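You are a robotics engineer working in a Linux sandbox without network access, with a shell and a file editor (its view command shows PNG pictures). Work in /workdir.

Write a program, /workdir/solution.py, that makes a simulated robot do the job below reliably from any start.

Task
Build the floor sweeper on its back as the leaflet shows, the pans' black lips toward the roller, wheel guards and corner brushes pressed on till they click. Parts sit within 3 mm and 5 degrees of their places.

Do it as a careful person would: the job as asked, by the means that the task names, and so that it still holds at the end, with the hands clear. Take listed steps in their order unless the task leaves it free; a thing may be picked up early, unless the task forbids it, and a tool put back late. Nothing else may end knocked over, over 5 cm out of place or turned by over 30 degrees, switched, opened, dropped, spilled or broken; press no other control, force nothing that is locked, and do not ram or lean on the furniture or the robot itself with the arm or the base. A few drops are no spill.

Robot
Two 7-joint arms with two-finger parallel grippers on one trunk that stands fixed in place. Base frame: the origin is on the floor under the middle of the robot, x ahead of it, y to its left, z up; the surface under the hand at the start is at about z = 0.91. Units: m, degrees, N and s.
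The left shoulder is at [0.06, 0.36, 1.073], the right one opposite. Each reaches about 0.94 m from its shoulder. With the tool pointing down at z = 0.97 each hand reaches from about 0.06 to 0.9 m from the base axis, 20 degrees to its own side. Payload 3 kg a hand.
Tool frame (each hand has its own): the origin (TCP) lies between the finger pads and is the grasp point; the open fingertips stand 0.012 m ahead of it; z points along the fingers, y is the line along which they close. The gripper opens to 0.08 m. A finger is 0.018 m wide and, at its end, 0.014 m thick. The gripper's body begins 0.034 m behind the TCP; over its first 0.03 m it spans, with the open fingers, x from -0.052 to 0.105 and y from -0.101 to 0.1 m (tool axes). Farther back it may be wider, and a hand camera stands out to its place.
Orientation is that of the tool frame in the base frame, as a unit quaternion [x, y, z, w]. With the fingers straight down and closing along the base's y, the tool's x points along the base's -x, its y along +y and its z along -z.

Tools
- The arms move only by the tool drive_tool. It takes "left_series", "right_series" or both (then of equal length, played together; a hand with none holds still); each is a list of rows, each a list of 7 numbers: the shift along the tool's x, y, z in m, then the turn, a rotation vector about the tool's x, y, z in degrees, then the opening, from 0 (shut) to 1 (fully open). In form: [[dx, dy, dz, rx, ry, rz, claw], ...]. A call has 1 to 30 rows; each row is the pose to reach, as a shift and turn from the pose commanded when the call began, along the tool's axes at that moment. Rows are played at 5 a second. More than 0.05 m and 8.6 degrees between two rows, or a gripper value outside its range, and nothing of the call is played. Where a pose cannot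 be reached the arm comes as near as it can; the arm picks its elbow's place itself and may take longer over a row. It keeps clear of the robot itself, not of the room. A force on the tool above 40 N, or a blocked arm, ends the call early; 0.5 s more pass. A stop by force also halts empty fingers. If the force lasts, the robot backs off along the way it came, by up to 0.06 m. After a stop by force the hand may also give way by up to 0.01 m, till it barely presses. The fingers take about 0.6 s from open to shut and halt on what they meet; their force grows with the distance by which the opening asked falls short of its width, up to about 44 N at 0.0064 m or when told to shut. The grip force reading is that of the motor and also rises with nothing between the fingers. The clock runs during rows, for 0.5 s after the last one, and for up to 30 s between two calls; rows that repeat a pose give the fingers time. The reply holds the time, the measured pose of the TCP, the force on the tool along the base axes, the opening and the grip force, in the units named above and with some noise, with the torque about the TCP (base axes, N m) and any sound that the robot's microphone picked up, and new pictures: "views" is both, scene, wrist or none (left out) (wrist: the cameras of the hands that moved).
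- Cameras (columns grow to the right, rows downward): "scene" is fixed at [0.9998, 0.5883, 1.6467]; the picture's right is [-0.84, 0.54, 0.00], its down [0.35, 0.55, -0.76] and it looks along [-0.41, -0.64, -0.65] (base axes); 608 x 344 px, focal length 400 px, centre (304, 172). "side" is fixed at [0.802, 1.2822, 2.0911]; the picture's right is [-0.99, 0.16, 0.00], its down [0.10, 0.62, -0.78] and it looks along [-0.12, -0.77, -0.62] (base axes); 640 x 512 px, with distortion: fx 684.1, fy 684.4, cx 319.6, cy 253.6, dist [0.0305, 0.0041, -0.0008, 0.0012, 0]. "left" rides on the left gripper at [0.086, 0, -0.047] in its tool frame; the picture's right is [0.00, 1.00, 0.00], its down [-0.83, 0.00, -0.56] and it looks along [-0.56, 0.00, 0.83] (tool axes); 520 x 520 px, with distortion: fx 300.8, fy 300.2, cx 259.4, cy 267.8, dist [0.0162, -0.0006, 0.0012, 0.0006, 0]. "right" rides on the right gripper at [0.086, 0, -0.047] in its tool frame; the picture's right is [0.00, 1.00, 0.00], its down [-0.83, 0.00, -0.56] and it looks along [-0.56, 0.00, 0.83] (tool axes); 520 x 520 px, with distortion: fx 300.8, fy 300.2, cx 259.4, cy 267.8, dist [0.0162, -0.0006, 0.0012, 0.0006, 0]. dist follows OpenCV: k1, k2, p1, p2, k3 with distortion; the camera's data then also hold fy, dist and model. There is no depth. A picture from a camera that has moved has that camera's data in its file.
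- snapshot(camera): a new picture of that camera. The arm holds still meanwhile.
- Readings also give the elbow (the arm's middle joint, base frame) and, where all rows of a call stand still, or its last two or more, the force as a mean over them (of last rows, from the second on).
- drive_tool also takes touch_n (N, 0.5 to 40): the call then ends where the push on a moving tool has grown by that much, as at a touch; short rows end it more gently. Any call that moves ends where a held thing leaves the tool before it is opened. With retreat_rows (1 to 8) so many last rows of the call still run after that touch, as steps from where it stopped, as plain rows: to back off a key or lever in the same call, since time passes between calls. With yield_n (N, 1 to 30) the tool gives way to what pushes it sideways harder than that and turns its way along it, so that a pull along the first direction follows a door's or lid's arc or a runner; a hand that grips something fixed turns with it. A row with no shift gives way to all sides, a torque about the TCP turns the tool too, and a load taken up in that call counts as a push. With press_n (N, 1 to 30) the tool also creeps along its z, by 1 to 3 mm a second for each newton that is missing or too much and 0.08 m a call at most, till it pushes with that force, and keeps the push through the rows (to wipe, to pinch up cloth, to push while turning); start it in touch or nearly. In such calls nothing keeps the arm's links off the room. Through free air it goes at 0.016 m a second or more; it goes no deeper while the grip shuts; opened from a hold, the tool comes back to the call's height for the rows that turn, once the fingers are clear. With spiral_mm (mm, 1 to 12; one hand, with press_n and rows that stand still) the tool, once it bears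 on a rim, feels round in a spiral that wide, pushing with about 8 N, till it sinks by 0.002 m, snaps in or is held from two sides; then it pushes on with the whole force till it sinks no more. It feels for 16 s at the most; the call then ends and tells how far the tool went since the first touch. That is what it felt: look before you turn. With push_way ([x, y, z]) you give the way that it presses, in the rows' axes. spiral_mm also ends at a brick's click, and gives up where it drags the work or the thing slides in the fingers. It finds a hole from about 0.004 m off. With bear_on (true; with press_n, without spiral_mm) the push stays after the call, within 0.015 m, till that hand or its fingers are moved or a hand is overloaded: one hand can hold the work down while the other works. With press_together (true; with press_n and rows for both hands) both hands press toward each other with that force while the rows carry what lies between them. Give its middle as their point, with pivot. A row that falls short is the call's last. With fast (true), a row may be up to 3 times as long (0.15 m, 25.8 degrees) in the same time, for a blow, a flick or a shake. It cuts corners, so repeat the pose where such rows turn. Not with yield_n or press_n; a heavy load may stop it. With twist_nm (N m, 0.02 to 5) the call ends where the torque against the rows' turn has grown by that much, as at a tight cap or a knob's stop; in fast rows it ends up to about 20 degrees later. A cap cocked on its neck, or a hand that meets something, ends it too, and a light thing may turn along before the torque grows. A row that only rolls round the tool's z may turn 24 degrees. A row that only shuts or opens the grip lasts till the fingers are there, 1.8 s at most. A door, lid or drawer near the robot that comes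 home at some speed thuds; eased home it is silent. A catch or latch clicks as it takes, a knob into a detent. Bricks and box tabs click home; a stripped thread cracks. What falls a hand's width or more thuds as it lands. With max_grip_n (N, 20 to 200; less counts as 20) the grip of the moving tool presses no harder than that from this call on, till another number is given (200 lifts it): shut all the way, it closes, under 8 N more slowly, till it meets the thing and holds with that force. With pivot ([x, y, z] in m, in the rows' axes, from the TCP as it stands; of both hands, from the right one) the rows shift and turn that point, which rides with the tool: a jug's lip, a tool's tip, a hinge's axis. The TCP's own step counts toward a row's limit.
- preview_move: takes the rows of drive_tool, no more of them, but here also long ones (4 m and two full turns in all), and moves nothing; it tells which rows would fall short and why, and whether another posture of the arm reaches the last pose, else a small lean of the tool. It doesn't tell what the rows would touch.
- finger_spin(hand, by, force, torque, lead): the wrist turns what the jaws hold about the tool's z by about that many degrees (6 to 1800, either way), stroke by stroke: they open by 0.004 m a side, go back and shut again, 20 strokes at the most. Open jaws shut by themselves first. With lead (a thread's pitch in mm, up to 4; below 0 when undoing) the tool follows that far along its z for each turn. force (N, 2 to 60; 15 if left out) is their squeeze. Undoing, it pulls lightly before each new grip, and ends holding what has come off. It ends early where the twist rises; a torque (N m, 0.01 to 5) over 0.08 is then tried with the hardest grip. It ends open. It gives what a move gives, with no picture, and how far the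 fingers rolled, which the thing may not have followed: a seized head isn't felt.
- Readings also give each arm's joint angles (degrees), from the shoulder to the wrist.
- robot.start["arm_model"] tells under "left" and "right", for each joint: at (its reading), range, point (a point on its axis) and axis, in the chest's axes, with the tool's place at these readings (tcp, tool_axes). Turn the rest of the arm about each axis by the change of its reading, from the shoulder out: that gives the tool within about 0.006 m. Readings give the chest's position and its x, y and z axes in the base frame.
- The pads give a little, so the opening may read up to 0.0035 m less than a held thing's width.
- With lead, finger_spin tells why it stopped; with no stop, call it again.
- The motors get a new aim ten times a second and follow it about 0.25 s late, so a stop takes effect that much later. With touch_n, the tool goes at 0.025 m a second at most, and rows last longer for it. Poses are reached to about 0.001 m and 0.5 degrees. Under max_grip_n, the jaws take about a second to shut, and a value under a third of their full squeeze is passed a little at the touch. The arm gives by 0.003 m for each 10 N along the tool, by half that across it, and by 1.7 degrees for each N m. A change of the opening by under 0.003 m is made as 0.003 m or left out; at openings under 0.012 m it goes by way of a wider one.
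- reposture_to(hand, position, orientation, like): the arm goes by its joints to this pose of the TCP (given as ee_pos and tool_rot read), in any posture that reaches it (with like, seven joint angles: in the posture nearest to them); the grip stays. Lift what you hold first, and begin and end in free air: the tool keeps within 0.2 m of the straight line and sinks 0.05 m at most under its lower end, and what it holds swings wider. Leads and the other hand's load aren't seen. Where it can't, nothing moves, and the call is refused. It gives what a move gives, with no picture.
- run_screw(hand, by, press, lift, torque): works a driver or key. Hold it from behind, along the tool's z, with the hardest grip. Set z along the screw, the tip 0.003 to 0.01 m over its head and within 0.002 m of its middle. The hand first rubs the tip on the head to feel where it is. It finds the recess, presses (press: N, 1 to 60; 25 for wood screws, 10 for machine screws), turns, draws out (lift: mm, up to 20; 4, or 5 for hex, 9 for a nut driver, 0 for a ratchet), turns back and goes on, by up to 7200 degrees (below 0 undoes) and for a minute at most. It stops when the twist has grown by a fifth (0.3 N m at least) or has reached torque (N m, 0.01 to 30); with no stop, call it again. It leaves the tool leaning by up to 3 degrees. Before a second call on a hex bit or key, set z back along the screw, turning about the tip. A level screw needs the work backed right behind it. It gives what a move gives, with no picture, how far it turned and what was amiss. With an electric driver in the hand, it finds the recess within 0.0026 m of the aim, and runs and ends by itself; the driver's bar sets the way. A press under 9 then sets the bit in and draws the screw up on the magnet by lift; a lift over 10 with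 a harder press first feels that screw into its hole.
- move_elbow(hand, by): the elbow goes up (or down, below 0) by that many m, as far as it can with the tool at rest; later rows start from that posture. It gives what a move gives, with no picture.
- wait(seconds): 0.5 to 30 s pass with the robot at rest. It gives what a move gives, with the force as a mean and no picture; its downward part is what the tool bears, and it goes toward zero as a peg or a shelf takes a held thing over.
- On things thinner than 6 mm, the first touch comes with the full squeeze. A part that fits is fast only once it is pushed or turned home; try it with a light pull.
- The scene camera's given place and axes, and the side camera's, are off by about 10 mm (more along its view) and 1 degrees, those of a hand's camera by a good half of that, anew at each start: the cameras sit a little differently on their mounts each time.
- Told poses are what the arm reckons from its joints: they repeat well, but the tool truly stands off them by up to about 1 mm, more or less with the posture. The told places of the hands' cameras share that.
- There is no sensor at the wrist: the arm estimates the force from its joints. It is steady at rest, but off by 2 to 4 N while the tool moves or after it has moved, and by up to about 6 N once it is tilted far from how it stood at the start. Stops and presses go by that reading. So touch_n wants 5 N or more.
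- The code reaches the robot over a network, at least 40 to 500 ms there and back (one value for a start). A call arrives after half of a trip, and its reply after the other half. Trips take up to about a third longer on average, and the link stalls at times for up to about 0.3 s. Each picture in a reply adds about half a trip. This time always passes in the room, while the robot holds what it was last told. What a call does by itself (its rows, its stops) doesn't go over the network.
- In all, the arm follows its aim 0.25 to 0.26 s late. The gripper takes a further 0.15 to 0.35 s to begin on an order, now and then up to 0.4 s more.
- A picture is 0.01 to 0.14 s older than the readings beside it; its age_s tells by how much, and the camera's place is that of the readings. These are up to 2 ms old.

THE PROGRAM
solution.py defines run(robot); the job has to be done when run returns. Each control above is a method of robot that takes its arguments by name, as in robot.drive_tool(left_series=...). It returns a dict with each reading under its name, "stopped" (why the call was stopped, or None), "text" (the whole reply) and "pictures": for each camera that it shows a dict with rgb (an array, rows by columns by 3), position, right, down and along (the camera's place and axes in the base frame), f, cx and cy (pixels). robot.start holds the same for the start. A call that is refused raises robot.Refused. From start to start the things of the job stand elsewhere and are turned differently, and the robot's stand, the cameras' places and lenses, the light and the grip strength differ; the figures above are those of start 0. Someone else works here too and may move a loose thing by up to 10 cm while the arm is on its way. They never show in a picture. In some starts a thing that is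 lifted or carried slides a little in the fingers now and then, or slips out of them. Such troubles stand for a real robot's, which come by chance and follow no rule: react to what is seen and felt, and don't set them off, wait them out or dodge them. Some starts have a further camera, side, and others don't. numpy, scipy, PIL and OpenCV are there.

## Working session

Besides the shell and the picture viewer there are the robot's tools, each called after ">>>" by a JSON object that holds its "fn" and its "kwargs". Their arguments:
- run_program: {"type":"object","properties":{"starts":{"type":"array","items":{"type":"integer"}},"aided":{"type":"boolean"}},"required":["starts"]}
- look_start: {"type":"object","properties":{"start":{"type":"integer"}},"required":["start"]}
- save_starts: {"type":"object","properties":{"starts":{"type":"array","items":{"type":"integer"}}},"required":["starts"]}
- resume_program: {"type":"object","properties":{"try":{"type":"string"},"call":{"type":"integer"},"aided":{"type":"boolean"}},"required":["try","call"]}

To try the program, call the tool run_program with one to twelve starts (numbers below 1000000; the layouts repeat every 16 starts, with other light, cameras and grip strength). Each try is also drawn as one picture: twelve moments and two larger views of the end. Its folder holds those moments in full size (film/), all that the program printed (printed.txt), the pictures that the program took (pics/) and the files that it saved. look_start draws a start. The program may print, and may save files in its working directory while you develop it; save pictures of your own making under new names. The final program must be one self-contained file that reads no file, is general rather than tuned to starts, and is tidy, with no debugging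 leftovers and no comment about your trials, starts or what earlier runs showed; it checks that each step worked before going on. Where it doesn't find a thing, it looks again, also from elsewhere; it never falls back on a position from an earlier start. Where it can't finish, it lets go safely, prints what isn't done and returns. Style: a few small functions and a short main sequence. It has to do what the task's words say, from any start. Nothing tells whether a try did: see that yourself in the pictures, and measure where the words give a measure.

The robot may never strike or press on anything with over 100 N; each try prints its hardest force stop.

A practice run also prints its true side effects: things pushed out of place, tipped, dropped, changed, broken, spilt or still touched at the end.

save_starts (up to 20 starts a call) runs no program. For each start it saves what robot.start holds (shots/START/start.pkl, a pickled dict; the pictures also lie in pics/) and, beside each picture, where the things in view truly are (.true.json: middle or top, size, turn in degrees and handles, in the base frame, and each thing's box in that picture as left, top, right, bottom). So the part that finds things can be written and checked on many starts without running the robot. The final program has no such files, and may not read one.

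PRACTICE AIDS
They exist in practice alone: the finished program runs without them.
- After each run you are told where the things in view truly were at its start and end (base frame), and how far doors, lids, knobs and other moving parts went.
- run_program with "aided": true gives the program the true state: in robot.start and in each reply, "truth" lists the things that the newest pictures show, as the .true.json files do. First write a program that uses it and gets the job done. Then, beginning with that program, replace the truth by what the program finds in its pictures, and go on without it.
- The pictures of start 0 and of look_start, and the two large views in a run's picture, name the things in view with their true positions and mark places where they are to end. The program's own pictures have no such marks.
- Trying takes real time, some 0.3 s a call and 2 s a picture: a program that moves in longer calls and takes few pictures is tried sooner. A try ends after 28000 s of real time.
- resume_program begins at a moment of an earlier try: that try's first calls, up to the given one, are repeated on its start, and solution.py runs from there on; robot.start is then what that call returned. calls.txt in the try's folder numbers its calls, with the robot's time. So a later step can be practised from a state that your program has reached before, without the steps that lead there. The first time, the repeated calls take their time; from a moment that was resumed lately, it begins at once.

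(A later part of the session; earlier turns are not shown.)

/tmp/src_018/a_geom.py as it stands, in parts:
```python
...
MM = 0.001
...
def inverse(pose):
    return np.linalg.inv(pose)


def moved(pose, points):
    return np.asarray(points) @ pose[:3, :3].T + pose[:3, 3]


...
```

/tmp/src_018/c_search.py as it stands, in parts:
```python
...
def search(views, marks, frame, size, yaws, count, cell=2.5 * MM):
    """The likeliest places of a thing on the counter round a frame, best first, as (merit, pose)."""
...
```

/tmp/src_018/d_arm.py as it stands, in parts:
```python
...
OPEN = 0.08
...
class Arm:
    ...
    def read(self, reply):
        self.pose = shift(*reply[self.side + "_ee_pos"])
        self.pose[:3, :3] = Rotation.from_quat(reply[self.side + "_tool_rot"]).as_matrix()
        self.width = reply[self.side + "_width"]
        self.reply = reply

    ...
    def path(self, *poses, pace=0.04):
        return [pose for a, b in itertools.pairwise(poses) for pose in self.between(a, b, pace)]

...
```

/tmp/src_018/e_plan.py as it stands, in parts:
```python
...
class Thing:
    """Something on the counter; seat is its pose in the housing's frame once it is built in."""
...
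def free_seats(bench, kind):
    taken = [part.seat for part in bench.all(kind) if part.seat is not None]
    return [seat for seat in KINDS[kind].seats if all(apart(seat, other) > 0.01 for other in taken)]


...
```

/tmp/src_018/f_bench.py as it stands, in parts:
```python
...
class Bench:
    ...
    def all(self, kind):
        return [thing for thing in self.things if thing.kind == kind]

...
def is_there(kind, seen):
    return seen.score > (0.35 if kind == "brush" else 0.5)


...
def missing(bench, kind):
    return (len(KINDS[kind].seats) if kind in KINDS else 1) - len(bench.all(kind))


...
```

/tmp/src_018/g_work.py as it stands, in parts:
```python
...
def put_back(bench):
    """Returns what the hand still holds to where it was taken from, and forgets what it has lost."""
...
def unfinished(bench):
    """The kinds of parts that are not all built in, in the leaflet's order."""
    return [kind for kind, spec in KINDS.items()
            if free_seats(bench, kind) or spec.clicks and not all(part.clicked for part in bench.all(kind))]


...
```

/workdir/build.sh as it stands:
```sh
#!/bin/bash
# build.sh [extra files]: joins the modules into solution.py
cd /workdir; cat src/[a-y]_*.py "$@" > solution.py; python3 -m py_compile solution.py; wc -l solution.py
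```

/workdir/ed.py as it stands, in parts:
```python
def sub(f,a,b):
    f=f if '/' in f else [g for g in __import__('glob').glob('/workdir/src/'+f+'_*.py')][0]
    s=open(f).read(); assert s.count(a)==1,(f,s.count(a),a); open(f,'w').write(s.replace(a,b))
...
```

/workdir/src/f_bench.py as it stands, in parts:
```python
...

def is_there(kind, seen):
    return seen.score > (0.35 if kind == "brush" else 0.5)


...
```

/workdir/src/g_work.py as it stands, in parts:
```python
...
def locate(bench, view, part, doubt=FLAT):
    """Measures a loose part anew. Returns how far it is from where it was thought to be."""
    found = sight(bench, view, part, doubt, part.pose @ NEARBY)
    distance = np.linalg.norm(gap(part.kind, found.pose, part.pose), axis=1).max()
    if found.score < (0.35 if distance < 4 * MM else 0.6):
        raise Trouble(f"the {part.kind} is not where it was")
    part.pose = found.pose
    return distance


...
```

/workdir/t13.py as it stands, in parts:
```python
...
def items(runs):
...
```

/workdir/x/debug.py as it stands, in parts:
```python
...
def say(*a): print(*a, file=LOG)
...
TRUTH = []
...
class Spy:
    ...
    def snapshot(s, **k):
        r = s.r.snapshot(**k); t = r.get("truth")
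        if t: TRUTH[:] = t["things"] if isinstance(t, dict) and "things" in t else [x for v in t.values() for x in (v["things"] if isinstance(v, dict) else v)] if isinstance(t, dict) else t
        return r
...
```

```bash
cd /workdir; python3 -c "
import json
t=json.load(open('shots/0/000_scene.true.json')) if __import__('os').path.exists('shots/0/000_scene.true.json') else None
print(t)" | cut -c1-1500; ls shots/0 shots/0/* | head -20; cat ed.py; tail -5 runs/018_start46/calls.txt; wc -l runs/018_start46/calls.txt; cat runs/018_start46/printed.txt
```

```text
None
shots/0/start.pkl

shots/0:
pics
start.pkl

shots/0/pics:
000_left.json
000_left.png
000_left.true.json
000_right.json
000_right.png
000_right.true.json
000_scene.json
000_scene.png
000_scene.true.json
000_side.json
000_side.png
000_side.true.json
def sub(f,a,b):
    f=f if '/' in f else [g for g in __import__('glob').glob('/workdir/src/'+f+'_*.py')][0]
    s=open(f).read(); assert s.count(a)==1,(f,s.count(a),a); open(f,'w').write(s.replace(a,b))
def cut(f,a,b,new):
    f=f if '/' in f else [g for g in __import__('glob').glob('/workdir/src/'+f+'_*.py')][0]
    s=open(f).read(); i=s.index(a); j=s.index(b,i+1) if b else len(s); open(f,'w').write(s[:i]+new+s[j:])
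337 889.8 s drive_tool
338 891.3 s drive_tool
339 892.4 s drive_tool
340 898.1 s drive_tool
341 899.8 s drive_tool
341 runs/018_start46/calls.txt
looking again: lifting the comb was stopped: stopped in row 9 (left hand): the held thing left the tool; the commanded pose is now the measured one
looking again: the left arm was stopped on its way: stopped in row 12 (left hand): the held thing left the tool; the commanded pose is now the measured one
the sweeper is built
```

View /workdir/runs/018_start46/film.png

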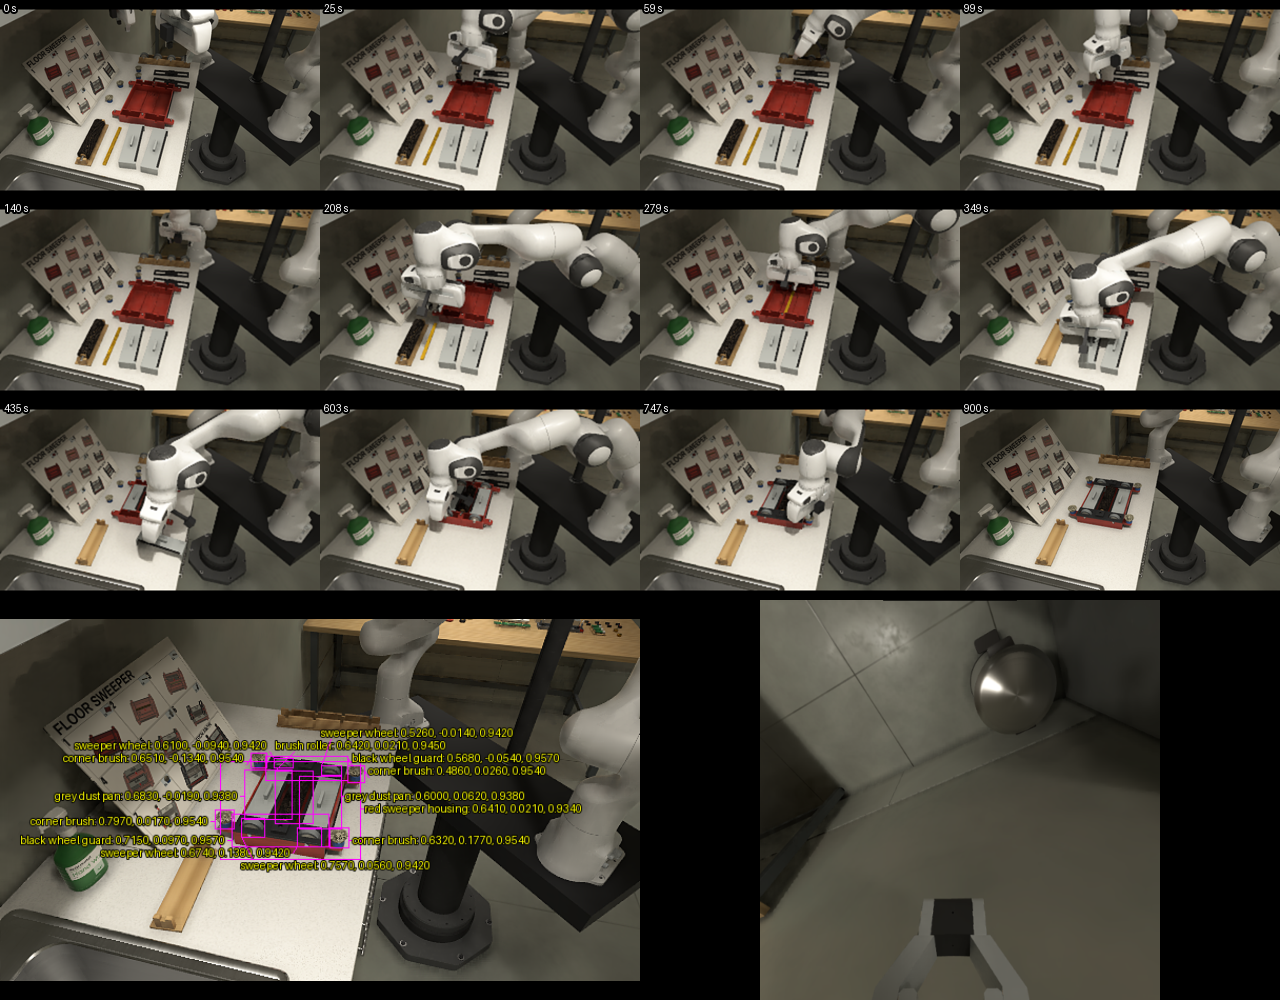

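```bash
cd /workdir; cat shots/0/pics/000_scene.true.json | tr -d ' \n' | cut -c1-900; echo
cat > x/drop.py <<'EOF'


import random, traceback
RNG = random.Random()
DROP = [None]
DROPPED = set()
_lift, _drive = lift, Spy.drive_tool
CHANCE = dict(comb=0.9, roller=0.9, pan=0.5, wheel=0.45, guard=0.5, brush=0.45)
def lift(bench, way):
    key = way.part.kind, len(free_seats(bench, way.part.kind))
    DROP[0] = None
    if key not in DROPPED and RNG.random() < CHANCE[key[0]]:
        DROP[:] = [RNG.choice(["lift", "carry", "carry"]), bench, way.arm, way.part.kind]
    DROPPED.add(key)
    return _lift(bench, way)
def drive(s, **k):
    names = [f.name for f in traceback.extract_stack()]
    key = [n for n in k if n.endswith("_series")][0]; rows = k[key]
    if DROP[0] in names and len(rows) > 4 and "check_hold" not in names:
        _, bench, arm, kind = DROP
        cut = RNG.randrange(max(len(rows) - 6, 0), len(rows) - 2) if DROP[0] == "lift" else RNG.randrange(0, len(rows) - 2)
        say("SABOTAGE", kind, DROP[0], cut, len(rows)); DROP[0] = None
        rows = [r[:6] + [r[6] if i < cut else (arm.width + 0.005) / OPEN] for i, r in enumerate(rows[:cut + 4])]
        _drive(s, **{key: rows})
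        r = _drive(s, **{key: [[0, 0, 0, 0, 0, 0, 0]] * 5}); r["stopped"] = "the held thing left the tool"
        s.snapshot(camera="scene"); seen = list(TRUTH); s.snapshot(camera=arm.side)
        seen += [t for t in TRUTH if t["centre"] not in [u["centre"] for u in seen]]
        for t in seen:
            if t["name"].endswith(kind) or kind == "comb" and "comb" in t["name"]:
                say("   LANDED", (moved(inverse(bench.housing.pose), t["centre"]) * 1000).round(), {a: b for a, b in t.items() if a in ("size", "turn", "turn_deg", "tilt")})
        return r
    return _drive(s, **k)
Spy.drive_tool = drive
_build = build
def build(bench):
    for _ in range(5):
        _build(bench)
        if not unfinished(bench): return
        kind = unfinished(bench)[0]; say("GAVE UP", kind)
        put_back(bench)
        for p in bench.all(kind):
            if p.seat is not None: p.clicked = True
        if free_seats(bench, kind):
            seat = free_seats(bench, kind)[0]
            if not missing(bench, kind): bench.things.remove([p for p in bench.all(kind) if p.seat is None][-1])
            bench.things.append(Thing(kind, bench.housing.pose @ seat, seat, True))
EOF
python3 - <<'EOF'
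from ed import *
sub('g','''    if found.score < (0.35 if distance < 4 * MM else 0.6):''','''    if not (found.score > 0.35 if distance < 4 * MM else is_there(part.kind, found, 0.1)):''')
sub('f','''def is_there(kind, seen):
    return seen.score > (0.35 if kind == "brush" else 0.5)''','''def is_there(kind, seen, margin=0.0):
    return seen.score > (0.35 if kind == "brush" else 0.5) + margin''')
EOF
./build.sh x/debug.py x/drop.py
```

```text
{"time_s":0.0,"things":[{"name":"redsweeperhousing","centre":[0.655,-0.087,0.934],"size":[0.25,0.254,0.049],"yaw":-135.0,"tilt":0,"foot_top_z":[0.91,0.959],"box":[214,155,333,242]},{"name":"yellowcomb","centre":[0.878,0.051,0.914],"size":[0.17,0.012,0.009],"yaw":-135.0,"tilt":0,"foot_top_z":[0.91,0.919],"box":[202,245,236,313]},{"name":"brushroller","centre":[0.926,0.001,0.94],"size":[0.189,0.042,0.042],"yaw":-125.0,"tilt":11,"foot_top_z":[0.916,0.964],"box":[168,229,206,303]},{"name":"greydustpan","centre":[0.748,0.162,0.934],"size":[0.17,0.057,0.048],"yaw":-132.0,"tilt":0,"foot_top_z":[0.91,0.958],"box":[276,243,317,325]},{"name":"greydustpan","centre":[0.851,0.102,0.934],"size":[0.17,0.057,0.048],"yaw":-134.0,"tilt":0,"foot_top_z":[0.91,0.958],"box":[212,245,266,328]},{"name":"sweeperwheel","centre":[0.317,-0.248,0.942],"size":[0.038,0.048,0.048],"yaw":-135.0,"tilt":11,"foot_top_z":[0

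1615 solution.py
```

```bash
cd /workdir; sed -i 's/{a: b for a, b in t.items() if a in ("size", "turn", "turn_deg", "tilt")}/"yaw", t["yaw"], "tilt", t["tilt"], t["foot_top_z"]/' x/drop.py; ./build.sh x/debug.py x/drop.py
```

```text
1615 solution.py
```

>>> {"fn": "run_program", "kwargs": {"starts": [48,51,55,59,60,61,52,54,56,57], "aided": true}}

```text
start 48: the program ran to its end; ended at 1752 s after 705 calls; force stops 0; side effects: none; picture: runs/019_start48/film.png
truly, at the start (base frame, m): red sweeper housing middle [0.655, -0.087, 0.934], turned -135.0 degrees; yellow comb middle [0.878, 0.051, 0.914], turned -135.0 degrees; brush roller middle [0.926, 0.0, 0.94], turned -125.0 degrees; grey dust pan middle [0.748, 0.161, 0.934], turned -132.0 degrees; grey dust pan middle [0.851, 0.102, 0.934], turned -134.0 degrees; sweeper wheel middle [0.317, -0.248, 0.942], turned -135.0 degrees; sweeper wheel middle [0.37, -0.302, 0.942], turned -135.0 degrees; sweeper wheel middle [0.424, -0.356, 0.942], turned -135.0 degrees; sweeper wheel middle [0.477, -0.41, 0.942], turned -135.0 degrees; black wheel guard middle [0.49, -0.173, 0.917], turned -136.0 degrees; black wheel guard middle [0.434, -0.241, 0.917], turned -139.0 degrees; corner brush middle [0.827, -0.151, 0.922], turned 18.0 degrees; corner brush middle [0.694, -0.296, 0.922], turned 76.0 degrees; corner brush middle [0.594, -0.341, 0.922], turned 177.0 degrees; corner brush middle [0.591, -0.504, 0.922], turned 22.0 degrees; wheel rack middle [0.397, -0.329, 0.928], turned -135.0 degrees
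truly, at the end (base frame, m): red sweeper housing middle [0.634, -0.078, 0.934], turned -129.0 degrees; yellow comb middle [0.634, -0.079, 0.918], turned 51.0 degrees; brush roller middle [0.664, -0.1, 0.944], turned -105.0 degrees; grey dust pan middle [0.729, 0.13, 0.933], turned 97.0 degrees; grey dust pan middle [0.589, -0.042, 0.938], turned 51.0 degrees; sweeper wheel middle [0.523, -0.125, 0.942], turned -129.0 degrees; sweeper wheel middle [0.655, 0.04, 0.942], turned -129.0 degrees; sweeper wheel middle [0.745, -0.033, 0.942], turned -129.0 degrees; sweeper wheel middle [0.482, -0.271, 0.93], turned -140.0 degrees; black wheel guard middle [0.7, 0.004, 0.957], turned -130.0 degrees; black wheel guard middle [0.435, -0.242, 0.917], turned -141.0 degrees; corner brush middle [0.657, -0.232, 0.954], turned 156.0 degrees; corner brush middle [0.61, 0.076, 0.954], turned -136.0 degrees; corner brush middle [0.478, -0.088, 0.954], turned -140.0 degrees; corner brush middle [0.833, -0.105, 0.925], turned -111.0 degrees; wheel rack middle [0.396, -0.329, 0.928], turned -135.0 degrees
truly, parts that move: top sink unit drawer slides from 0 (shut) to 475 (open) mm: 0 at the start, 0 to 0 on the way, 0 at the end
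looking again: lifting the comb was stopped: the held thing left the tool
looking again: the right arm was stopped on its way: the held thing left the tool
looking again: the roller is not where it was
looking again: the roller is not where it was
looking again: the roller is not where it was
looking again: the left arm was stopped on its way: the held thing left the tool
looking again: no pan is to be seen
looking again: no pan is to be seen
looking again: no pan is to be seen
looking again: no pan is to be seen
looking again: the right arm was stopped on its way: the held thing left the tool
looking again: no wheel is to be seen
looking again: no wheel is to be seen
looking again: no wheel is to be seen
looking again: no wheel is to be seen
looking again: the hand did not get down to the guard: stopped in row 10 (right hand): the force on the tool changed by as much as was asked; the commanded pose now lies on the row's line, as far along as the tool got
looking again: the right arm was stopped on its way: the held thing left the tool
looking again: the hand did not get down to the guard: stopped in row 11 (left hand): the force on the tool changed by as much as was asked; the commanded pose now lies on the row's line, as far along as the tool got
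looking again: the hand did not get down to the guard: stopped in row 11 (left hand): the force on the tool changed by as much as was asked; the commanded pose now lies on the row's line, as far along as the tool got
looking again: the hand did not get down to the guard: stopped in row 12 (left hand): the force on the tool changed by as much as was asked; the commanded pose now lies on the row's line, as far along as the tool got
looking again: the hand did not get down to the guard: stopped in row 12 (right hand): the force on the tool changed by as much as was asked; the commanded pose now lies on the row's line, as far along as the tool got
looking again: the right arm was stopped on its way: the held thing left the tool
looking again: the brush is not where it was
looking again: the brush is not in its place
looking again: no brush is to be seen
the sweeper is built

start 51: the program ran to its end; ended at 1208 s after 520 calls; force stops 0; side effects: none; picture: runs/019_start51/film.png
truly, at the start (base frame, m): red sweeper housing middle [0.634, 0.001, 0.934], turned -137.0 degrees; yellow comb middle [0.877, 0.141, 0.914], turned -137.0 degrees; brush roller middle [0.922, 0.023, 0.94], turned -139.0 degrees; grey dust pan middle [0.761, 0.238, 0.934], turned -127.0 degrees; grey dust pan middle [0.808, 0.16, 0.934], turned -136.0 degrees; sweeper wheel middle [0.34, -0.175, 0.942], turned -136.0 degrees; sweeper wheel middle [0.393, -0.23, 0.942], turned -136.0 degrees; sweeper wheel middle [0.446, -0.285, 0.942], turned -136.0 degrees; sweeper wheel middle [0.498, -0.34, 0.942], turned -136.0 degrees; black wheel guard middle [0.495, -0.102, 0.917], turned -134.0 degrees; black wheel guard middle [0.446, -0.161, 0.917], turned -129.0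 degrees; corner brush middle [0.548, -0.257, 0.922], turned 162.0 degrees; corner brush middle [0.808, -0.108, 0.922], turned -144.0 degrees; corner brush middle [0.645, -0.239, 0.922], turned -27.0 degrees; corner brush middle [0.572, -0.432, 0.922], turned -59.0 degrees; wheel rack middle [0.42, -0.258, 0.928], turned -136.0 degrees
truly, at the end (base frame, m): red sweeper housing middle [0.633, 0.0, 0.934], turned -137.0 degrees; yellow comb middle [0.634, 0.0, 0.918], turned -137.0 degrees; brush roller middle [0.634, 0.001, 0.945], turned 43.0 degrees; grey dust pan middle [0.674, -0.042, 0.938], turned -137.0 degrees; grey dust pan middle [0.832, 0.171, 0.939], turned 123.0 degrees; sweeper wheel middle [0.751, 0.03, 0.942], turned -137.0 degrees; sweeper wheel middle [0.597, -0.115, 0.942], turned -137.0 degrees; sweeper wheel middle [0.468, -0.117, 0.931], turned -128.0 degrees; sweeper wheel middle [0.671, 0.114, 0.942], turned -137.0 degrees; black wheel guard middle [0.495, -0.101, 0.917], turned -134.0 degrees; black wheel guard middle [0.527, -0.098, 0.927], turned -137.0 degrees; corner brush middle [0.548, -0.257, 0.922], turned 162.0 degrees; corner brush middle [0.808, -0.108, 0.922], turned -144.0 degrees; corner brush middle [0.478, 0.012, 0.954], turned 9.0 degrees; corner brush middle [0.636, -0.156, 0.954], turned -3.0 degrees
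truly, parts that move: top sink unit drawer slides from 0 (shut) to 475 (open) mm: 0 at the start, 0 to 0 on the way, 0 at the end
looking again: lifting the roller was stopped: the held thing left the tool
looking again: the left arm was stopped on its way: the held thing left the tool
looking again: the pan is not where it was
looking again: no pan is to be seen
looking again: no pan is to be seen
looking again: lifting the wheel was stopped: the held thing left the tool
looking again: the left arm was stopped on its way: the held thing left the tool
looking again: no wheel is to be seen
looking again: no wheel is to be seen
looking again: no wheel is to be seen
looking again: the left arm was stopped on its way: it fell short
looking again: the left arm was stopped on its way: it fell short
looking again: the left arm was stopped on its way: it fell short
looking again: the left arm was stopped on its way: it fell short
looking again: the left arm was stopped on its way: it fell short
looking again: the right arm was stopped on its way: the held thing left the tool
looking again: the left arm was stopped on its way: it fell short
looking again: the left arm was stopped on its way: it fell short
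looking again: the left arm was stopped on its way: it fell short
looking again: the right arm was stopped on its way: it fell short
looking again: the right arm was stopped on its way: it fell short
looking again: the right arm was stopped on its way: it fell short
looking again: the right arm was stopped on its way: it fell short
not done: brush

start 55: the program ran to its end; ended at 1333 s after 570 calls; force stops 0; side effects: none; picture: runs/019_start55/film.png
truly, at the start (base frame, m): red sweeper housing middle [0.615, 0.108, 0.934], turned -133.0 degrees; yellow comb middle [0.862, 0.23, 0.914], turned -131.0 degrees; brush roller middle [0.91, 0.162, 0.94], turned -124.0 degrees; grey dust pan middle [0.72, 0.341, 0.934], turned -133.0 degrees; grey dust pan middle [0.8, 0.282, 0.934], turned -128.0 degrees; sweeper wheel middle [0.314, -0.064, 0.942], turned -135.0 degrees; sweeper wheel middle [0.367, -0.118, 0.942], turned -135.0 degrees; sweeper wheel middle [0.42, -0.172, 0.942], turned -135.0 degrees; sweeper wheel middle [0.474, -0.226, 0.942], turned -135.0 degrees; black wheel guard middle [0.457, -0.006, 0.917], turned -135.0 degrees; black wheel guard middle [0.434, -0.084, 0.917], turned -135.0 degrees; corner brush middle [0.732, -0.03, 0.922], turned -69.0 degrees; corner brush middle [0.574, -0.204, 0.922], turned -147.0 degrees; corner brush middle [0.644, -0.123, 0.922], turned 67.0 degrees; corner brush middle [0.516, -0.315, 0.922], turned -25.0 degrees; wheel rack middle [0.394, -0.146, 0.928], turned -135.0 degrees
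truly, at the end (base frame, m): red sweeper housing middle [0.622, 0.107, 0.934], turned -135.0 degrees; yellow comb middle [0.812, 0.223, 0.914], turned -138.0 degrees; brush roller middle [0.623, 0.107, 0.945], turned -135.0 degrees; grey dust pan middle [0.581, 0.148, 0.938], turned 45.0 degrees; grey dust pan middle [0.663, 0.066, 0.938], turned -135.0 degrees; sweeper wheel middle [0.507, 0.072, 0.942], turned -135.0 degrees; sweeper wheel middle [0.588, -0.009, 0.942], turned -135.0 degrees; sweeper wheel middle [0.655, 0.223, 0.942], turned -134.0 degrees; sweeper wheel middle [0.609, -0.126, 0.928], turned -41.0 degrees; black wheel guard middle [0.696, 0.183, 0.957], turned -134.0 degrees; black wheel guard middle [0.548, 0.032, 0.957], turned -135.0 degrees; corner brush middle [0.63, -0.048, 0.954], turned -20.0 degrees; corner brush middle [0.614, 0.263, 0.954], turned -159.0 degrees; corner brush middle [0.711, 0.033, 0.93], turned 43.0 degrees; corner brush middle [0.466, 0.113, 0.954], turned 28.0 degrees
truly, parts that move: top sink unit drawer slides from 0 (shut) to 475 (open) mm: 0 at the start, 0 to 0 on the way, 0 at the end
looking again: the left arm was stopped on its way: the held thing left the tool
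looking again: the fingers missed the comb
looking again: the comb is not where it was
looking again: the comb is not where it was
looking again: the left arm was stopped on its way: the held thing left the tool
looking again: the roller is not where it was
looking again: the left arm was stopped on its way: the held thing left the tool
looking again: no wheel is to be seen
looking again: no wheel is to be seen
looking again: no wheel is to be seen
looking again: no wheel is to be seen
looking again: lifting the guard was stopped: the held thing left the tool
looking again: the left arm was stopped on its way: the held thing left the tool
looking again: no brush is to be seen
looking again: the brush is not where it was
looking again: no brush is to be seen
looking again: the brush is not where it was
the sweeper is built

start 59: the program ran to its end; ended at 975 s after 450 calls; force stops 0; side effects: none; picture: runs/019_start59/film.png
truly, at the start (base frame, m): red sweeper housing middle [0.613, 0.096, 0.934], turned -131.0 degrees; yellow comb middle [0.831, 0.239, 0.914], turned -126.0 degrees; brush roller middle [0.874, 0.182, 0.94], turned -137.0 degrees; grey dust pan middle [0.75, 0.353, 0.934], turned -135.0 degrees; grey dust pan middle [0.782, 0.281, 0.934], turned -135.0 degrees; sweeper wheel middle [0.3, -0.062, 0.942], turned -134.0 degrees; sweeper wheel middle [0.355, -0.115, 0.942], turned -134.0 degrees; sweeper wheel middle [0.409, -0.168, 0.942], turned -134.0 degrees; sweeper wheel middle [0.464, -0.221, 0.942], turned -134.0 degrees; black wheel guard middle [0.49, -0.038, 0.917], turned -134.0 degrees; black wheel guard middle [0.421, -0.071, 0.917], turned -133.0 degrees; corner brush middle [0.76, -0.007, 0.922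], turned 1.0 degrees; corner brush middle [0.518, -0.166, 0.922], turned 52.0 degrees; corner brush middle [0.716, -0.057, 0.922], turned 26.0 degrees; corner brush middle [0.577, -0.196, 0.922], turned 138.0 degrees; wheel rack middle [0.383, -0.142, 0.928], turned -134.0 degrees
truly, at the end (base frame, m): red sweeper housing middle [0.659, 0.089, 0.934], turned -139.0 degrees; yellow comb middle [0.698, 0.072, 0.938], turned -156.0 degrees; brush roller middle [0.658, 0.089, 0.945], turned -139.0 degrees; grey dust pan middle [0.62, 0.133, 0.938], turned 41.0 degrees; grey dust pan middle [0.82, 0.189, 0.957], turned -135.0 degrees; sweeper wheel middle [0.701, 0.201, 0.942], turned -139.0 degrees; sweeper wheel middle [0.541, 0.064, 0.942], turned -139.0 degrees; sweeper wheel middle [0.409, -0.167, 0.942], turned -134.0 degrees; sweeper wheel middle [0.463, -0.22, 0.942], turned -134.0 degrees; black wheel guard middle [0.49, -0.038, 0.917], turned -134.0 degrees; black wheel guard middle [0.579, 0.02, 0.957], turned -138.0 degrees; corner brush middle [0.76, -0.007, 0.922], turned 1.0 degrees; corner brush middle [0.518, -0.166, 0.922], turned 52.0 degrees; corner brush middle [0.716, -0.057, 0.922], turned 26.0 degrees; corner brush middle [0.577, -0.196, 0.922], turned 138.0 degrees
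truly, parts that move: top sink unit drawer slides from 0 (shut) to 475 (open) mm: 0 at the start, 0 to 0 on the way, 0 at the end
looking again: the left arm was stopped on its way: the held thing left the tool
looking again: no comb is to be seen
looking again: no comb is to be seen
looking again: no comb is to be seen
looking again: lifting the roller was stopped: the held thing left the tool
looking again: the left arm was stopped on its way: the held thing left the tool
looking again: the pan does not go in
looking again: no pan is to be seen
looking again: the left arm was stopped on its way: it fell short
looking again: the left arm was stopped on its way: it fell short
looking again: the left arm was stopped on its way: it fell short
looking again: the left arm was stopped on its way: it fell short
looking again: the left arm was stopped on its way: it fell short
looking again: the left arm was stopped on its way: it fell short
looking again: the left arm was stopped on its way: it fell short
looking again: lifting the wheel was stopped: the held thing left the tool
looking again: the left arm was stopped on its way: it fell short
looking again: the left arm was stopped on its way: it fell short
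looking again: the left arm was stopped on its way: it fell short
looking again: the left arm was stopped on its way: it fell short
looking again: the left arm was stopped on its way: it fell short
looking again: the left arm was stopped on its way: it fell short
looking again: the left arm was stopped on its way: it fell short
looking again: the left arm was stopped on its way: it fell short
not done: brush

start 60: the program ran to its end; ended at 1502 s after 801 calls; force stops 0; side effects: none; picture: runs/019_start60/film.png
truly, at the start (base frame, m): red sweeper housing middle [0.462, 0.454, 0.934], turned -91.0 degrees; yellow comb middle [0.508, 0.726, 0.914], turned -87.0 degrees; brush roller middle [0.651, 0.683, 0.94], turned -93.0 degrees; grey dust pan middle [0.343, 0.695, 0.934], turned -84.0 degrees; grey dust pan middle [0.449, 0.705, 0.934], turned 92.0 degrees; sweeper wheel middle [0.379, 0.095, 0.942], turned -87.0 degrees; sweeper wheel middle [0.455, 0.099, 0.942], turned -87.0 degrees; sweeper wheel middle [0.531, 0.103, 0.942], turned -87.0 degrees; sweeper wheel middle [0.606, 0.108, 0.942], turned -87.0 degrees; black wheel guard middle [0.448, 0.283, 0.917], turned -87.0 degrees; black wheel guard middle [0.426, 0.199, 0.917], turned -84.0 degrees; corner brush middle [0.647, 0.357, 0.922], turned 90.0 degrees; corner brush middle [0.642, 0.21, 0.922], turned 132.0 degrees; corner brush middle [0.599, 0.271, 0.922], turned 3.0 degrees; corner brush middle [0.653, 0.469, 0.922], turned 113.0 degrees; wheel rack middle [0.493, 0.101, 0.928], turned -87.0 degrees
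truly, at the end (base frame, m): red sweeper housing middle [0.471, 0.455, 0.934], turned -88.0 degrees; yellow comb middle [0.47, 0.456, 0.918], turned -88.0 degrees; brush roller middle [0.47, 0.456, 0.945], turned -88.0 degrees; grey dust pan middle [0.529, 0.459, 0.938], turned -88.0 degrees; grey dust pan middle [0.413, 0.453, 0.938], turned 92.0 degrees; sweeper wheel middle [0.409, 0.558, 0.942], turned -88.0 degrees; sweeper wheel middle [0.484, 0.248, 0.928], turned 100.0 degrees; sweeper wheel middle [0.542, 0.241, 0.928], turned 101.0 degrees; sweeper wheel middle [0.533, 0.353, 0.942], turned -87.0 degrees; black wheel guard middle [0.475, 0.35, 0.957], turned -88.0 degrees; black wheel guard middle [0.466, 0.561, 0.957], turned -88.0 degrees; corner brush middle [0.581, 0.565, 0.954], turned 114.0 degrees; corner brush middle [0.351, 0.555, 0.954], turned 111.0 degrees; corner brush middle [0.31, 0.337, 0.922], turned 137.0 degrees; corner brush middle [0.508, 0.515, 0.961], turned 119.0 degrees
truly, parts that move: top sink unit drawer slides from 0 (shut) to 475 (open) mm: 0 at the start, 0 to 0 on the way, 0 at the end
looking again: lifting the comb was stopped: the held thing left the tool
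looking again: the left arm was stopped on its way: the held thing left the tool
looking again: the left arm was stopped on its way: the held thing left the tool
looking again: the left arm was stopped on its way: the held thing left the tool
looking again: no wheel is to be seen
looking again: no wheel is to be seen
looking again: no wheel is to be seen
looking again: no wheel is to be seen
looking again: no wheel is to be seen
looking again: no wheel is to be seen
looking again: no wheel is to be seen
looking again: no wheel is to be seen
looking again: the left arm was stopped on its way: the held thing left the tool
looking again: lifting the guard was stopped: the held thing left the tool
looking again: the left arm was stopped on its way: the held thing left the tool
looking again: the left arm was stopped on its way: the held thing left the tool
looking again: the brush is not where it was
looking again: the brush is not where it was
looking again: no brush is to be seen
looking again: the brush is not where it was
looking again: the brush is not where it was
looking again: the brush is not where it was
looking again: the left arm was stopped on its way: the held thing left the tool
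looking again: the brush is not in its place
looking again: the brush is not where it was
looking again: the brush is not where it was
the sweeper is built

start 61: the program ran to its end; ended at 1993 s after 808 calls; force stops 0; side effects: sw pan0 on the floor; picture: runs/019_start61/film.png
truly, at the start (base frame, m): red sweeper housing middle [0.598, 0.036, 0.934], turned -137.0 degrees; yellow comb middle [0.885, 0.065, 0.914], turned 49.0 degrees; brush roller middle [0.854, 0.132, 0.94], turned -130.0 degrees; grey dust pan middle [0.737, 0.288, 0.934], turned -121.0 degrees; grey dust pan middle [0.805, 0.204, 0.934], turned -132.0 degrees; sweeper wheel middle [0.31, -0.169, 0.942], turned -130.0 degrees; sweeper wheel middle [0.368, -0.219, 0.942], turned -130.0 degrees; sweeper wheel middle [0.426, -0.268, 0.942], turned -130.0 degrees; sweeper wheel middle [0.484, -0.317, 0.942], turned -130.0 degrees; black wheel guard middle [0.465, -0.08, 0.917], turned -136.0 degrees; black wheel guard middle [0.408, -0.116, 0.917], turned -136.0 degrees; corner brush middle [0.552, -0.282, 0.922], turned -19.0 degrees; corner brush middle [0.512, -0.224, 0.922], turned -146.0 degrees; corner brush middle [0.601, -0.235, 0.922], turned -53.0 degrees; corner brush middle [0.665, -0.165, 0.922], turned -41.0 degrees; wheel rack middle [0.397, -0.244, 0.928], turned -130.0 degrees
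truly, at the end (base frame, m): red sweeper housing middle [0.602, 0.058, 0.934], turned -135.0 degrees; yellow comb middle [0.744, 0.103, 0.916], turned 132.0 degrees; brush roller middle [0.602, 0.058, 0.945], turned -135.0 degrees; grey dust pan middle [0.323, 0.569, 0.029], turned 101.0 degrees; grey dust pan middle [0.561, 0.099, 0.938], turned 46.0 degrees; sweeper wheel middle [0.592, -0.158, 0.928], turned -96.0 degrees; sweeper wheel middle [0.635, 0.174, 0.942], turned -134.0 degrees; sweeper wheel middle [0.718, 0.093, 0.942], turned -134.0 degrees; sweeper wheel middle [0.487, 0.023, 0.942], turned -134.0 degrees; black wheel guard middle [0.528, -0.018, 0.957], turned -134.0 degrees; black wheel guard middle [0.496, -0.056, 0.917], turned -135.0 degrees; corner brush middle [0.6, 0.203, 0.959], turned 72.0 degrees; corner brush middle [0.752, -0.026, 0.925], turned 158.0 degrees; corner brush middle [0.593, 0.094, 0.966], turned 53.0 degrees; corner brush middle [0.446, 0.063, 0.954], turned 88.0 degrees
truly, parts that move: top sink unit drawer slides from 0 (shut) to 475 (open) mm: 0 at the start, 0 to 0 on the way, 0 at the end
looking again: the right arm was stopped on its way: the held thing left the tool
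looking again: no comb is to be seen
looking again: no comb is to be seen
looking again: no comb is to be seen
looking again: lifting the roller was stopped: the held thing left the tool
looking again: the left arm was stopped on its way: the held thing left the tool
looking again: the housing is not to be seen
looking again: the pan does not go in
looking again: the left arm was stopped on its way: stopped in row 13 (left hand): the held thing left the tool; the commanded pose is now the measured one
looking again: the left arm was stopped on its way: the held thing left the tool
looking again: the left arm was stopped on its way: the held thing left the tool
looking again: no wheel is to be seen
looking again: no wheel is to be seen
looking again: no wheel is to be seen
looking again: no wheel is to be seen
looking again: the left arm was stopped on its way: the held thing left the tool
looking again: no guard is to be seen
looking again: no guard is to be seen
looking again: no guard is to be seen
looking again: no guard is to be seen
looking again: the left arm was stopped on its way: the held thing left the tool
looking again: the brush is not in its place
looking again: the right arm was stopped on its way: the held thing left the tool
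looking again: no brush is to be seen
looking again: the left arm was stopped on its way: it fell short
looking again: the left arm was stopped on its way: it fell short
not done: brush

start 52: the program ran to its end; ended at 1984 s after 747 calls; force stops 0; side effects: none; picture: runs/019_start52/film.png
truly, at the start (base frame, m): red sweeper housing middle [0.454, 0.468, 0.934], turned -92.0 degrees; yellow comb middle [0.576, 0.715, 0.914], turned -92.0 degrees; brush roller middle [0.645, 0.667, 0.94], turned -94.0 degrees; grey dust pan middle [0.353, 0.706, 0.934], turned -84.0 degrees; grey dust pan middle [0.459, 0.721, 0.934], turned -72.0 degrees; sweeper wheel middle [0.385, 0.129, 0.942], turned -92.0 degrees; sweeper wheel middle [0.461, 0.127, 0.942], turned -92.0 degrees; sweeper wheel middle [0.537, 0.124, 0.942], turned -92.0 degrees; sweeper wheel middle [0.613, 0.122, 0.942], turned -92.0 degrees; black wheel guard middle [0.436, 0.293, 0.917], turned -86.0 degrees; black wheel guard middle [0.415, 0.21, 0.917], turned -86.0 degrees; corner brush middle [0.567, 0.24, 0.922], turned 85.0 degrees; corner brush middle [0.633, 0.256, 0.922], turned 136.0 degrees; corner brush middle [0.662, 0.359, 0.922], turned 171.0 degrees; corner brush middle [0.647, 0.495, 0.922], turned -40.0 degrees; wheel rack middle [0.5, 0.125, 0.928], turned -92.0 degrees
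truly, at the end (base frame, m): red sweeper housing middle [0.55, 0.485, 0.934], turned -116.0 degrees; yellow comb middle [0.549, 0.484, 0.918], turned -116.0 degrees; brush roller middle [0.55, 0.485, 0.945], turned -116.0 degrees; grey dust pan middle [0.498, 0.511, 0.938], turned 64.0 degrees; grey dust pan middle [0.602, 0.46, 0.938], turned -116.0 degrees; sweeper wheel middle [0.451, 0.415, 0.942], turned 64.0 degrees; sweeper wheel middle [0.462, 0.176, 0.928], turned 94.0 degrees; sweeper wheel middle [0.648, 0.554, 0.942], turned 64.0 degrees; sweeper wheel middle [0.544, 0.605, 0.942], turned -116.0 degrees; black wheel guard middle [0.596, 0.58, 0.957], turned 64.0 degrees; black wheel guard middle [0.503, 0.39, 0.957], turned -117.0 degrees; corner brush middle [0.546, 0.272, 0.925], turned -19.0 degrees; corner brush middle [0.493, 0.63, 0.954], turned 164.0 degrees; corner brush middle [0.607, 0.34, 0.954], turned 160.0 degrees; corner brush middle [0.682, 0.48, 0.922], turned -35.0 degrees
truly, parts that move: top sink unit drawer slides from 0 (shut) to 475 (open) mm: 0 at the start, 0 to 0 on the way, 0 at the end; soap dispenser pump slides from 0 (shut) to 13 (open) mm: -0 at the start, -0 to -0 on the way, -0 at the end
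looking again: lifting the roller was stopped: the held thing left the tool
looking again: lifting the roller was stopped: stopped in row 7 (left hand): the held thing left the tool; the commanded pose is now the measured one
looking again: lifting the pan was stopped: the held thing left the tool
looking again: the left arm was stopped on its way: the held thing left the tool
looking again: the wheel does not go in
looking again: the wheel does not go in
looking again: the wheel does not go in
looking again: the wheel does not go in
looking again: the left arm was stopped on its way: the held thing left the tool
looking again: no wheel is to be seen
looking again: no wheel is to be seen
looking again: no wheel is to be seen
looking again: the left arm was stopped on its way: the held thing left the tool
looking again: the left arm was stopped on its way: the held thing left the tool
looking again: the brush is not where it was
looking again: the brush is not where it was
looking again: the brush is not where it was
looking again: the brush is not where it was
looking again: no hand gets at the brush
looking again: no hand gets at the brush
looking again: the brush is not where it was
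looking again: the brush is not where it was
the sweeper is built

start 54: the program ran to its end; ended at 1860 s after 727 calls; force stops 0; side effects: none; picture: runs/019_start54/film.png
truly, at the start (base frame, m): red sweeper housing middle [0.723, 0.059, 0.934], turned -138.0 degrees; yellow comb middle [0.915, 0.2, 0.914], turned -141.0 degrees; brush roller middle [0.966, 0.158, 0.94], turned -132.0 degrees; grey dust pan middle [0.79, 0.347, 0.934], turned -140.0 degrees; grey dust pan middle [0.884, 0.283, 0.934], turned -129.0 degrees; sweeper wheel middle [0.418, -0.097, 0.942], turned -142.0 degrees; sweeper wheel middle [0.465, -0.157, 0.942], turned -142.0 degrees; sweeper wheel middle [0.511, -0.217, 0.942], turned -142.0 degrees; sweeper wheel middle [0.558, -0.277, 0.942], turned -142.0 degrees; black wheel guard middle [0.576, -0.044, 0.917], turned -132.0 degrees; black wheel guard middle [0.47, -0.037, 0.917], turned -137.0 degrees; corner brush middle [0.572, 0.159, 0.922], turned -77.0 degrees; corner brush middle [0.59, -0.166, 0.922], turned 40.0 degrees; corner brush middle [0.674, -0.155, 0.922], turned 51.0 degrees; corner brush middle [0.639, -0.213, 0.922], turned 44.0 degrees; wheel rack middle [0.488, -0.188, 0.928], turned -142.0 degrees
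truly, at the end (base frame, m): red sweeper housing middle [0.697, 0.014, 0.934], turned -149.0 degrees; yellow comb middle [0.696, 0.014, 0.918], turned -149.0 degrees; brush roller middle [0.887, 0.184, 0.931], turned -101.0 degrees; grey dust pan middle [0.667, 0.063, 0.938], turned 31.0 degrees; grey dust pan middle [0.731, -0.004, 0.958], turned -165.0 degrees; sweeper wheel middle [0.577, 0.009, 0.942], turned -149.0 degrees; sweeper wheel middle [0.757, 0.118, 0.942], turned -149.0 degrees; sweeper wheel middle [0.636, -0.09, 0.942], turned -150.0 degrees; sweeper wheel middle [0.596, -0.208, 0.934], turned -139.0 degrees; black wheel guard middle [0.804, 0.136, 0.917], turned -144.0 degrees; black wheel guard middle [0.607, -0.04, 0.957], turned -149.0 degrees; corner brush middle [0.729, 0.167, 0.954], turned -66.0 degrees; corner brush middle [0.548, 0.059, 0.954], turned 40.0 degrees; corner brush middle [0.666, -0.139, 0.954], turned -112.0 degrees; corner brush middle [0.846, -0.031, 0.954], turned 0.0 degrees
truly, parts that move: top sink unit drawer slides from 0 (shut) to 475 (open) mm: 0 at the start, 0 to 0 on the way, 0 at the end
looking again: lifting the comb was stopped: the held thing left the tool
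looking again: the left arm was stopped on its way: the held thing left the tool
looking again: the roller is not where it was
looking again: the roller does not go in
looking again: the roller is not where it was
looking again: the left arm was stopped on its way: the held thing left the tool
looking again: no pan is to be seen
looking again: no hand gets at the pan
looking again: no hand gets at the pan
looking again: the right arm was stopped on its way: the held thing left the tool
looking again: lifting the wheel was stopped: the held thing left the tool
looking again: no wheel is to be seen
looking again: no wheel is to be seen
looking again: no wheel is to be seen
looking again: no wheel is to be seen
looking again: the guard does not go in
looking again: the guard is not where it was
looking again: the guard is not in its place
looking again: the guard does not go in
looking again: the hand did not get down to the brush: stopped in row 9 (left hand): the force on the tool changed by as much as was asked; the commanded pose now lies on the row's line, as far along as the tool got
looking again: the brush is not where it was
looking again: the hand did not get down to the brush: stopped in row 5 (right hand): the force on the tool changed by as much as was asked; the commanded pose now lies on the row's line, as far along as the tool got
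looking again: the hand did not get down to the brush: stopped in row 10 (left hand): the force on the tool changed by as much as was asked; the commanded pose now lies on the row's line, as far along as the tool got
the sweeper is built

start 56: the program ran to its end; ended at 2008 s after 753 calls; force stops 0; side effects: none; picture: runs/019_start56/film.png
truly, at the start (base frame, m): red sweeper housing middle [0.673, 0.056, 0.934], turned -134.0 degrees; yellow comb middle [0.902, 0.222, 0.914], turned -146.0 degrees; brush roller middle [0.929, 0.142, 0.94], turned -138.0 degrees; grey dust pan middle [0.77, 0.303, 0.934], turned -131.0 degrees; grey dust pan middle [0.827, 0.243, 0.934], turned -135.0 degrees; sweeper wheel middle [0.355, -0.11, 0.942], turned -135.0 degrees; sweeper wheel middle [0.409, -0.164, 0.942], turned -135.0 degrees; sweeper wheel middle [0.463, -0.217, 0.942], turned -135.0 degrees; sweeper wheel middle [0.517, -0.271, 0.942], turned -135.0 degrees; black wheel guard middle [0.548, -0.073, 0.917], turned 45.0 degrees; black wheel guard middle [0.473, -0.098, 0.917], turned -133.0 degrees; corner brush middle [0.596, -0.38, 0.922], turned 24.0 degrees; corner brush middle [0.446, 0.023, 0.922], turned -77.0 degrees; corner brush middle [0.641, -0.167, 0.922], turned -136.0 degrees; corner brush middle [0.552, -0.208, 0.922], turned -148.0 degrees; wheel rack middle [0.436, -0.191, 0.928], turned -135.0 degrees
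truly, at the end (base frame, m): red sweeper housing middle [0.689, 0.05, 0.934], turned -139.0 degrees; yellow comb middle [0.723, 0.01, 0.92], turned -133.0 degrees; brush roller middle [0.689, 0.049, 0.945], turned -139.0 degrees; grey dust pan middle [0.817, 0.236, 0.939], turned -141.0 degrees; grey dust pan middle [0.651, 0.094, 0.938], turned 41.0 degrees; sweeper wheel middle [0.646, -0.063, 0.942], turned -139.0 degrees; sweeper wheel middle [0.571, 0.024, 0.942], turned -139.0 degrees; sweeper wheel middle [0.73, 0.162, 0.942], turned -139.0 degrees; sweeper wheel middle [0.806, 0.075, 0.942], turned -140.0 degrees; black wheel guard middle [0.768, 0.119, 0.957], turned 41.0 degrees; black wheel guard middle [0.609, -0.019, 0.957], turned -139.0 degrees; corner brush middle [0.534, 0.068, 0.954], turned 134.0 degrees; corner brush middle [0.685, -0.106, 0.954], turned -29.0 degrees; corner brush middle [0.57, -0.133, 0.925], turned 26.0 degrees; corner brush middle [0.693, 0.205, 0.954], turned -73.0 degrees
truly, parts that move: top sink unit drawer slides from 0 (shut) to 475 (open) mm: 0 at the start, 0 to 0 on the way, 0 at the end
looking again: the left arm was stopped on its way: the held thing left the tool
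looking again: no comb is to be seen
looking again: no comb is to be seen
looking again: no comb is to be seen
looking again: lifting the roller was stopped: the held thing left the tool
looking again: the pan does not go in
looking again: the pan does not go in
looking again: the left arm was stopped on its way: the held thing left the tool
looking again: no pan is to be seen
looking again: no pan is to be seen
looking again: no pan is to be seen
looking again: the left arm was stopped on its way: the held thing left the tool
looking again: the guard does not go in
looking again: the left arm was stopped on its way: the held thing left the tool
looking again: no brush is to be seen
looking again: no brush is to be seen
looking again: no brush is to be seen
looking again: no brush is to be seen
the sweeper is built

start 57: the program ran to its end; ended at 1625 s after 652 calls; force stops 0; side effects: none; picture: runs/019_start57/film.png
truly, at the start (base frame, m): red sweeper housing middle [0.647, 0.134, 0.934], turned -140.0 degrees; yellow comb middle [0.889, 0.264, 0.914], turned -138.0 degrees; brush roller middle [0.931, 0.221, 0.94], turned -136.0 degrees; grey dust pan middle [0.764, 0.357, 0.934], turned -136.0 degrees; grey dust pan middle [0.835, 0.303, 0.934], turned -132.0 degrees; sweeper wheel middle [0.351, -0.047, 0.942], turned -138.0 degrees; sweeper wheel middle [0.401, -0.104, 0.942], turned -138.0 degrees; sweeper wheel middle [0.452, -0.161, 0.942], turned -138.0 degrees; sweeper wheel middle [0.502, -0.217, 0.942], turned -138.0 degrees; black wheel guard middle [0.498, 0.027, 0.917], turned -134.0 degrees; black wheel guard middle [0.458, -0.049, 0.917], turned -135.0 degrees; corner brush middle [0.589, -0.084, 0.922],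 turned -80.0 degrees; corner brush middle [0.553, -0.147, 0.922], turned -27.0 degrees; corner brush middle [0.73, -0.032, 0.922], turned 45.0 degrees; corner brush middle [0.62, -0.295, 0.922], turned -44.0 degrees; wheel rack middle [0.427, -0.133, 0.928], turned -138.0 degrees
truly, at the end (base frame, m): red sweeper housing middle [0.676, 0.129, 0.934], turned -137.0 degrees; yellow comb middle [0.675, 0.129, 0.918], turned 43.0 degrees; brush roller middle [0.677, 0.129, 0.945], turned -137.0 degrees; grey dust pan middle [0.636, 0.171, 0.938], turned 43.0 degrees; grey dust pan middle [0.778, 0.232, 0.956], turned -92.0 degrees; sweeper wheel middle [0.712, 0.244, 0.942], turned -137.0 degrees; sweeper wheel middle [0.638, 0.015, 0.942], turned -137.0 degrees; sweeper wheel middle [0.683, 0.05, 0.932], turned 24.0 degrees; sweeper wheel middle [0.559, 0.098, 0.942], turned -137.0 degrees; black wheel guard middle [0.599, 0.057, 0.957], turned -136.0 degrees; black wheel guard middle [0.457, -0.049, 0.917], turned -136.0 degrees; corner brush middle [0.589, -0.084, 0.922], turned -80.0 degrees; corner brush middle [0.553, -0.147, 0.922], turned -27.0 degrees; corner brush middle [0.73, -0.032, 0.922], turned 45.0 degrees; corner brush middle [0.62, -0.295, 0.922], turned -44.0 degrees
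truly, parts that move: top sink unit drawer slides from 0 (shut) to 475 (open) mm: 0 at the start, 0 to 0 on the way, 0 at the end
looking again: the left arm was stopped on its way: the held thing left the tool
looking again: lifting the roller was stopped: the held thing left the tool
looking again: the left arm was stopped on its way: the held thing left the tool
looking again: the pan does not go in
looking again: the right arm was stopped on its way: it fell short
looking again: the right arm was stopped on its way: it fell short
looking again: the pan is not where it was
looking again: the wheel does not go in
looking again: the wheel does not go in
looking again: the wheel does not go in
looking again: the wheel does not go in
looking again: the left arm was stopped on its way: the held thing left the tool
looking again: no wheel is to be seen
looking again: no wheel is to be seen
looking again: no wheel is to be seen
looking again: the left arm was stopped on its way: it fell short
looking again: the left arm was stopped on its way: it fell short
looking again: the left arm was stopped on its way: it fell short
looking again: the left arm was stopped on its way: it fell short
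looking again: the left arm was stopped on its way: it fell short
looking again: the left arm was stopped on its way: it fell short
looking again: the left arm was stopped on its way: it fell short
looking again: the left arm was stopped on its way: it fell short
looking again: the left arm was stopped on its way: it fell short
looking again: the left arm was stopped on its way: it fell short
looking again: the left arm was stopped on its way: it fell short
looking again: the left arm was stopped on its way: it fell short
not done: brush
```

```bash
cd /workdir; cat > t30.py <<'EOF'
import glob,re,sys
rows=[]
for d in sorted(glob.glob('runs/'+sys.argv[1]+'*')):
    L=open(d+'/log.txt').read().split('\n')
    for i,l in enumerate(L):
        if l.startswith('SABOTAGE'):
            landed=[x for x in L[i+1:i+14] if 'LANDED' in x]
            t=[x for x in L[i+1:i+16] if x.startswith('TROUBLE')][0]
            p=[float(v) for v in re.search(r'\[(\S+) (\S+) (\S+) \|',t).groups()]
            def pos(x): return [float(v) for v in re.search(r'\[(.*?)\]',x)[1].split()]
            b=min(landed,key=lambda x:(pos(x)[0]-p[0])**2+(pos(x)[1]-p[1])**2) if landed else ''
            k=[re.search(r'k(\d+)',x)[1] for x in L[i+1:i+40] if re.match(r'\s+k\d+',x)][:1]
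            rows.append((l.split()[1],l.split()[2],d[-2:],' '.join(l.split()[3:]),'hand %d %d %d'%tuple(p),re.sub(r' +',' ',b.replace('LANDED','')),k))
for r in sorted(rows): print(*r)
EOF
python3 t30.py 019
```

```text
Traceback (most recent call last):
  File "/workdir/t30.py", line 8, in <module>
    t=[x for x in L[i+1:i+16] if x.startswith('TROUBLE')][0]
      ~~~~~~~~~~~~~~~~~~~~~~~~~~~~~~~~~~~~~~~~~~~~~~~~~~~^^^
IndexError: list index out of range
```

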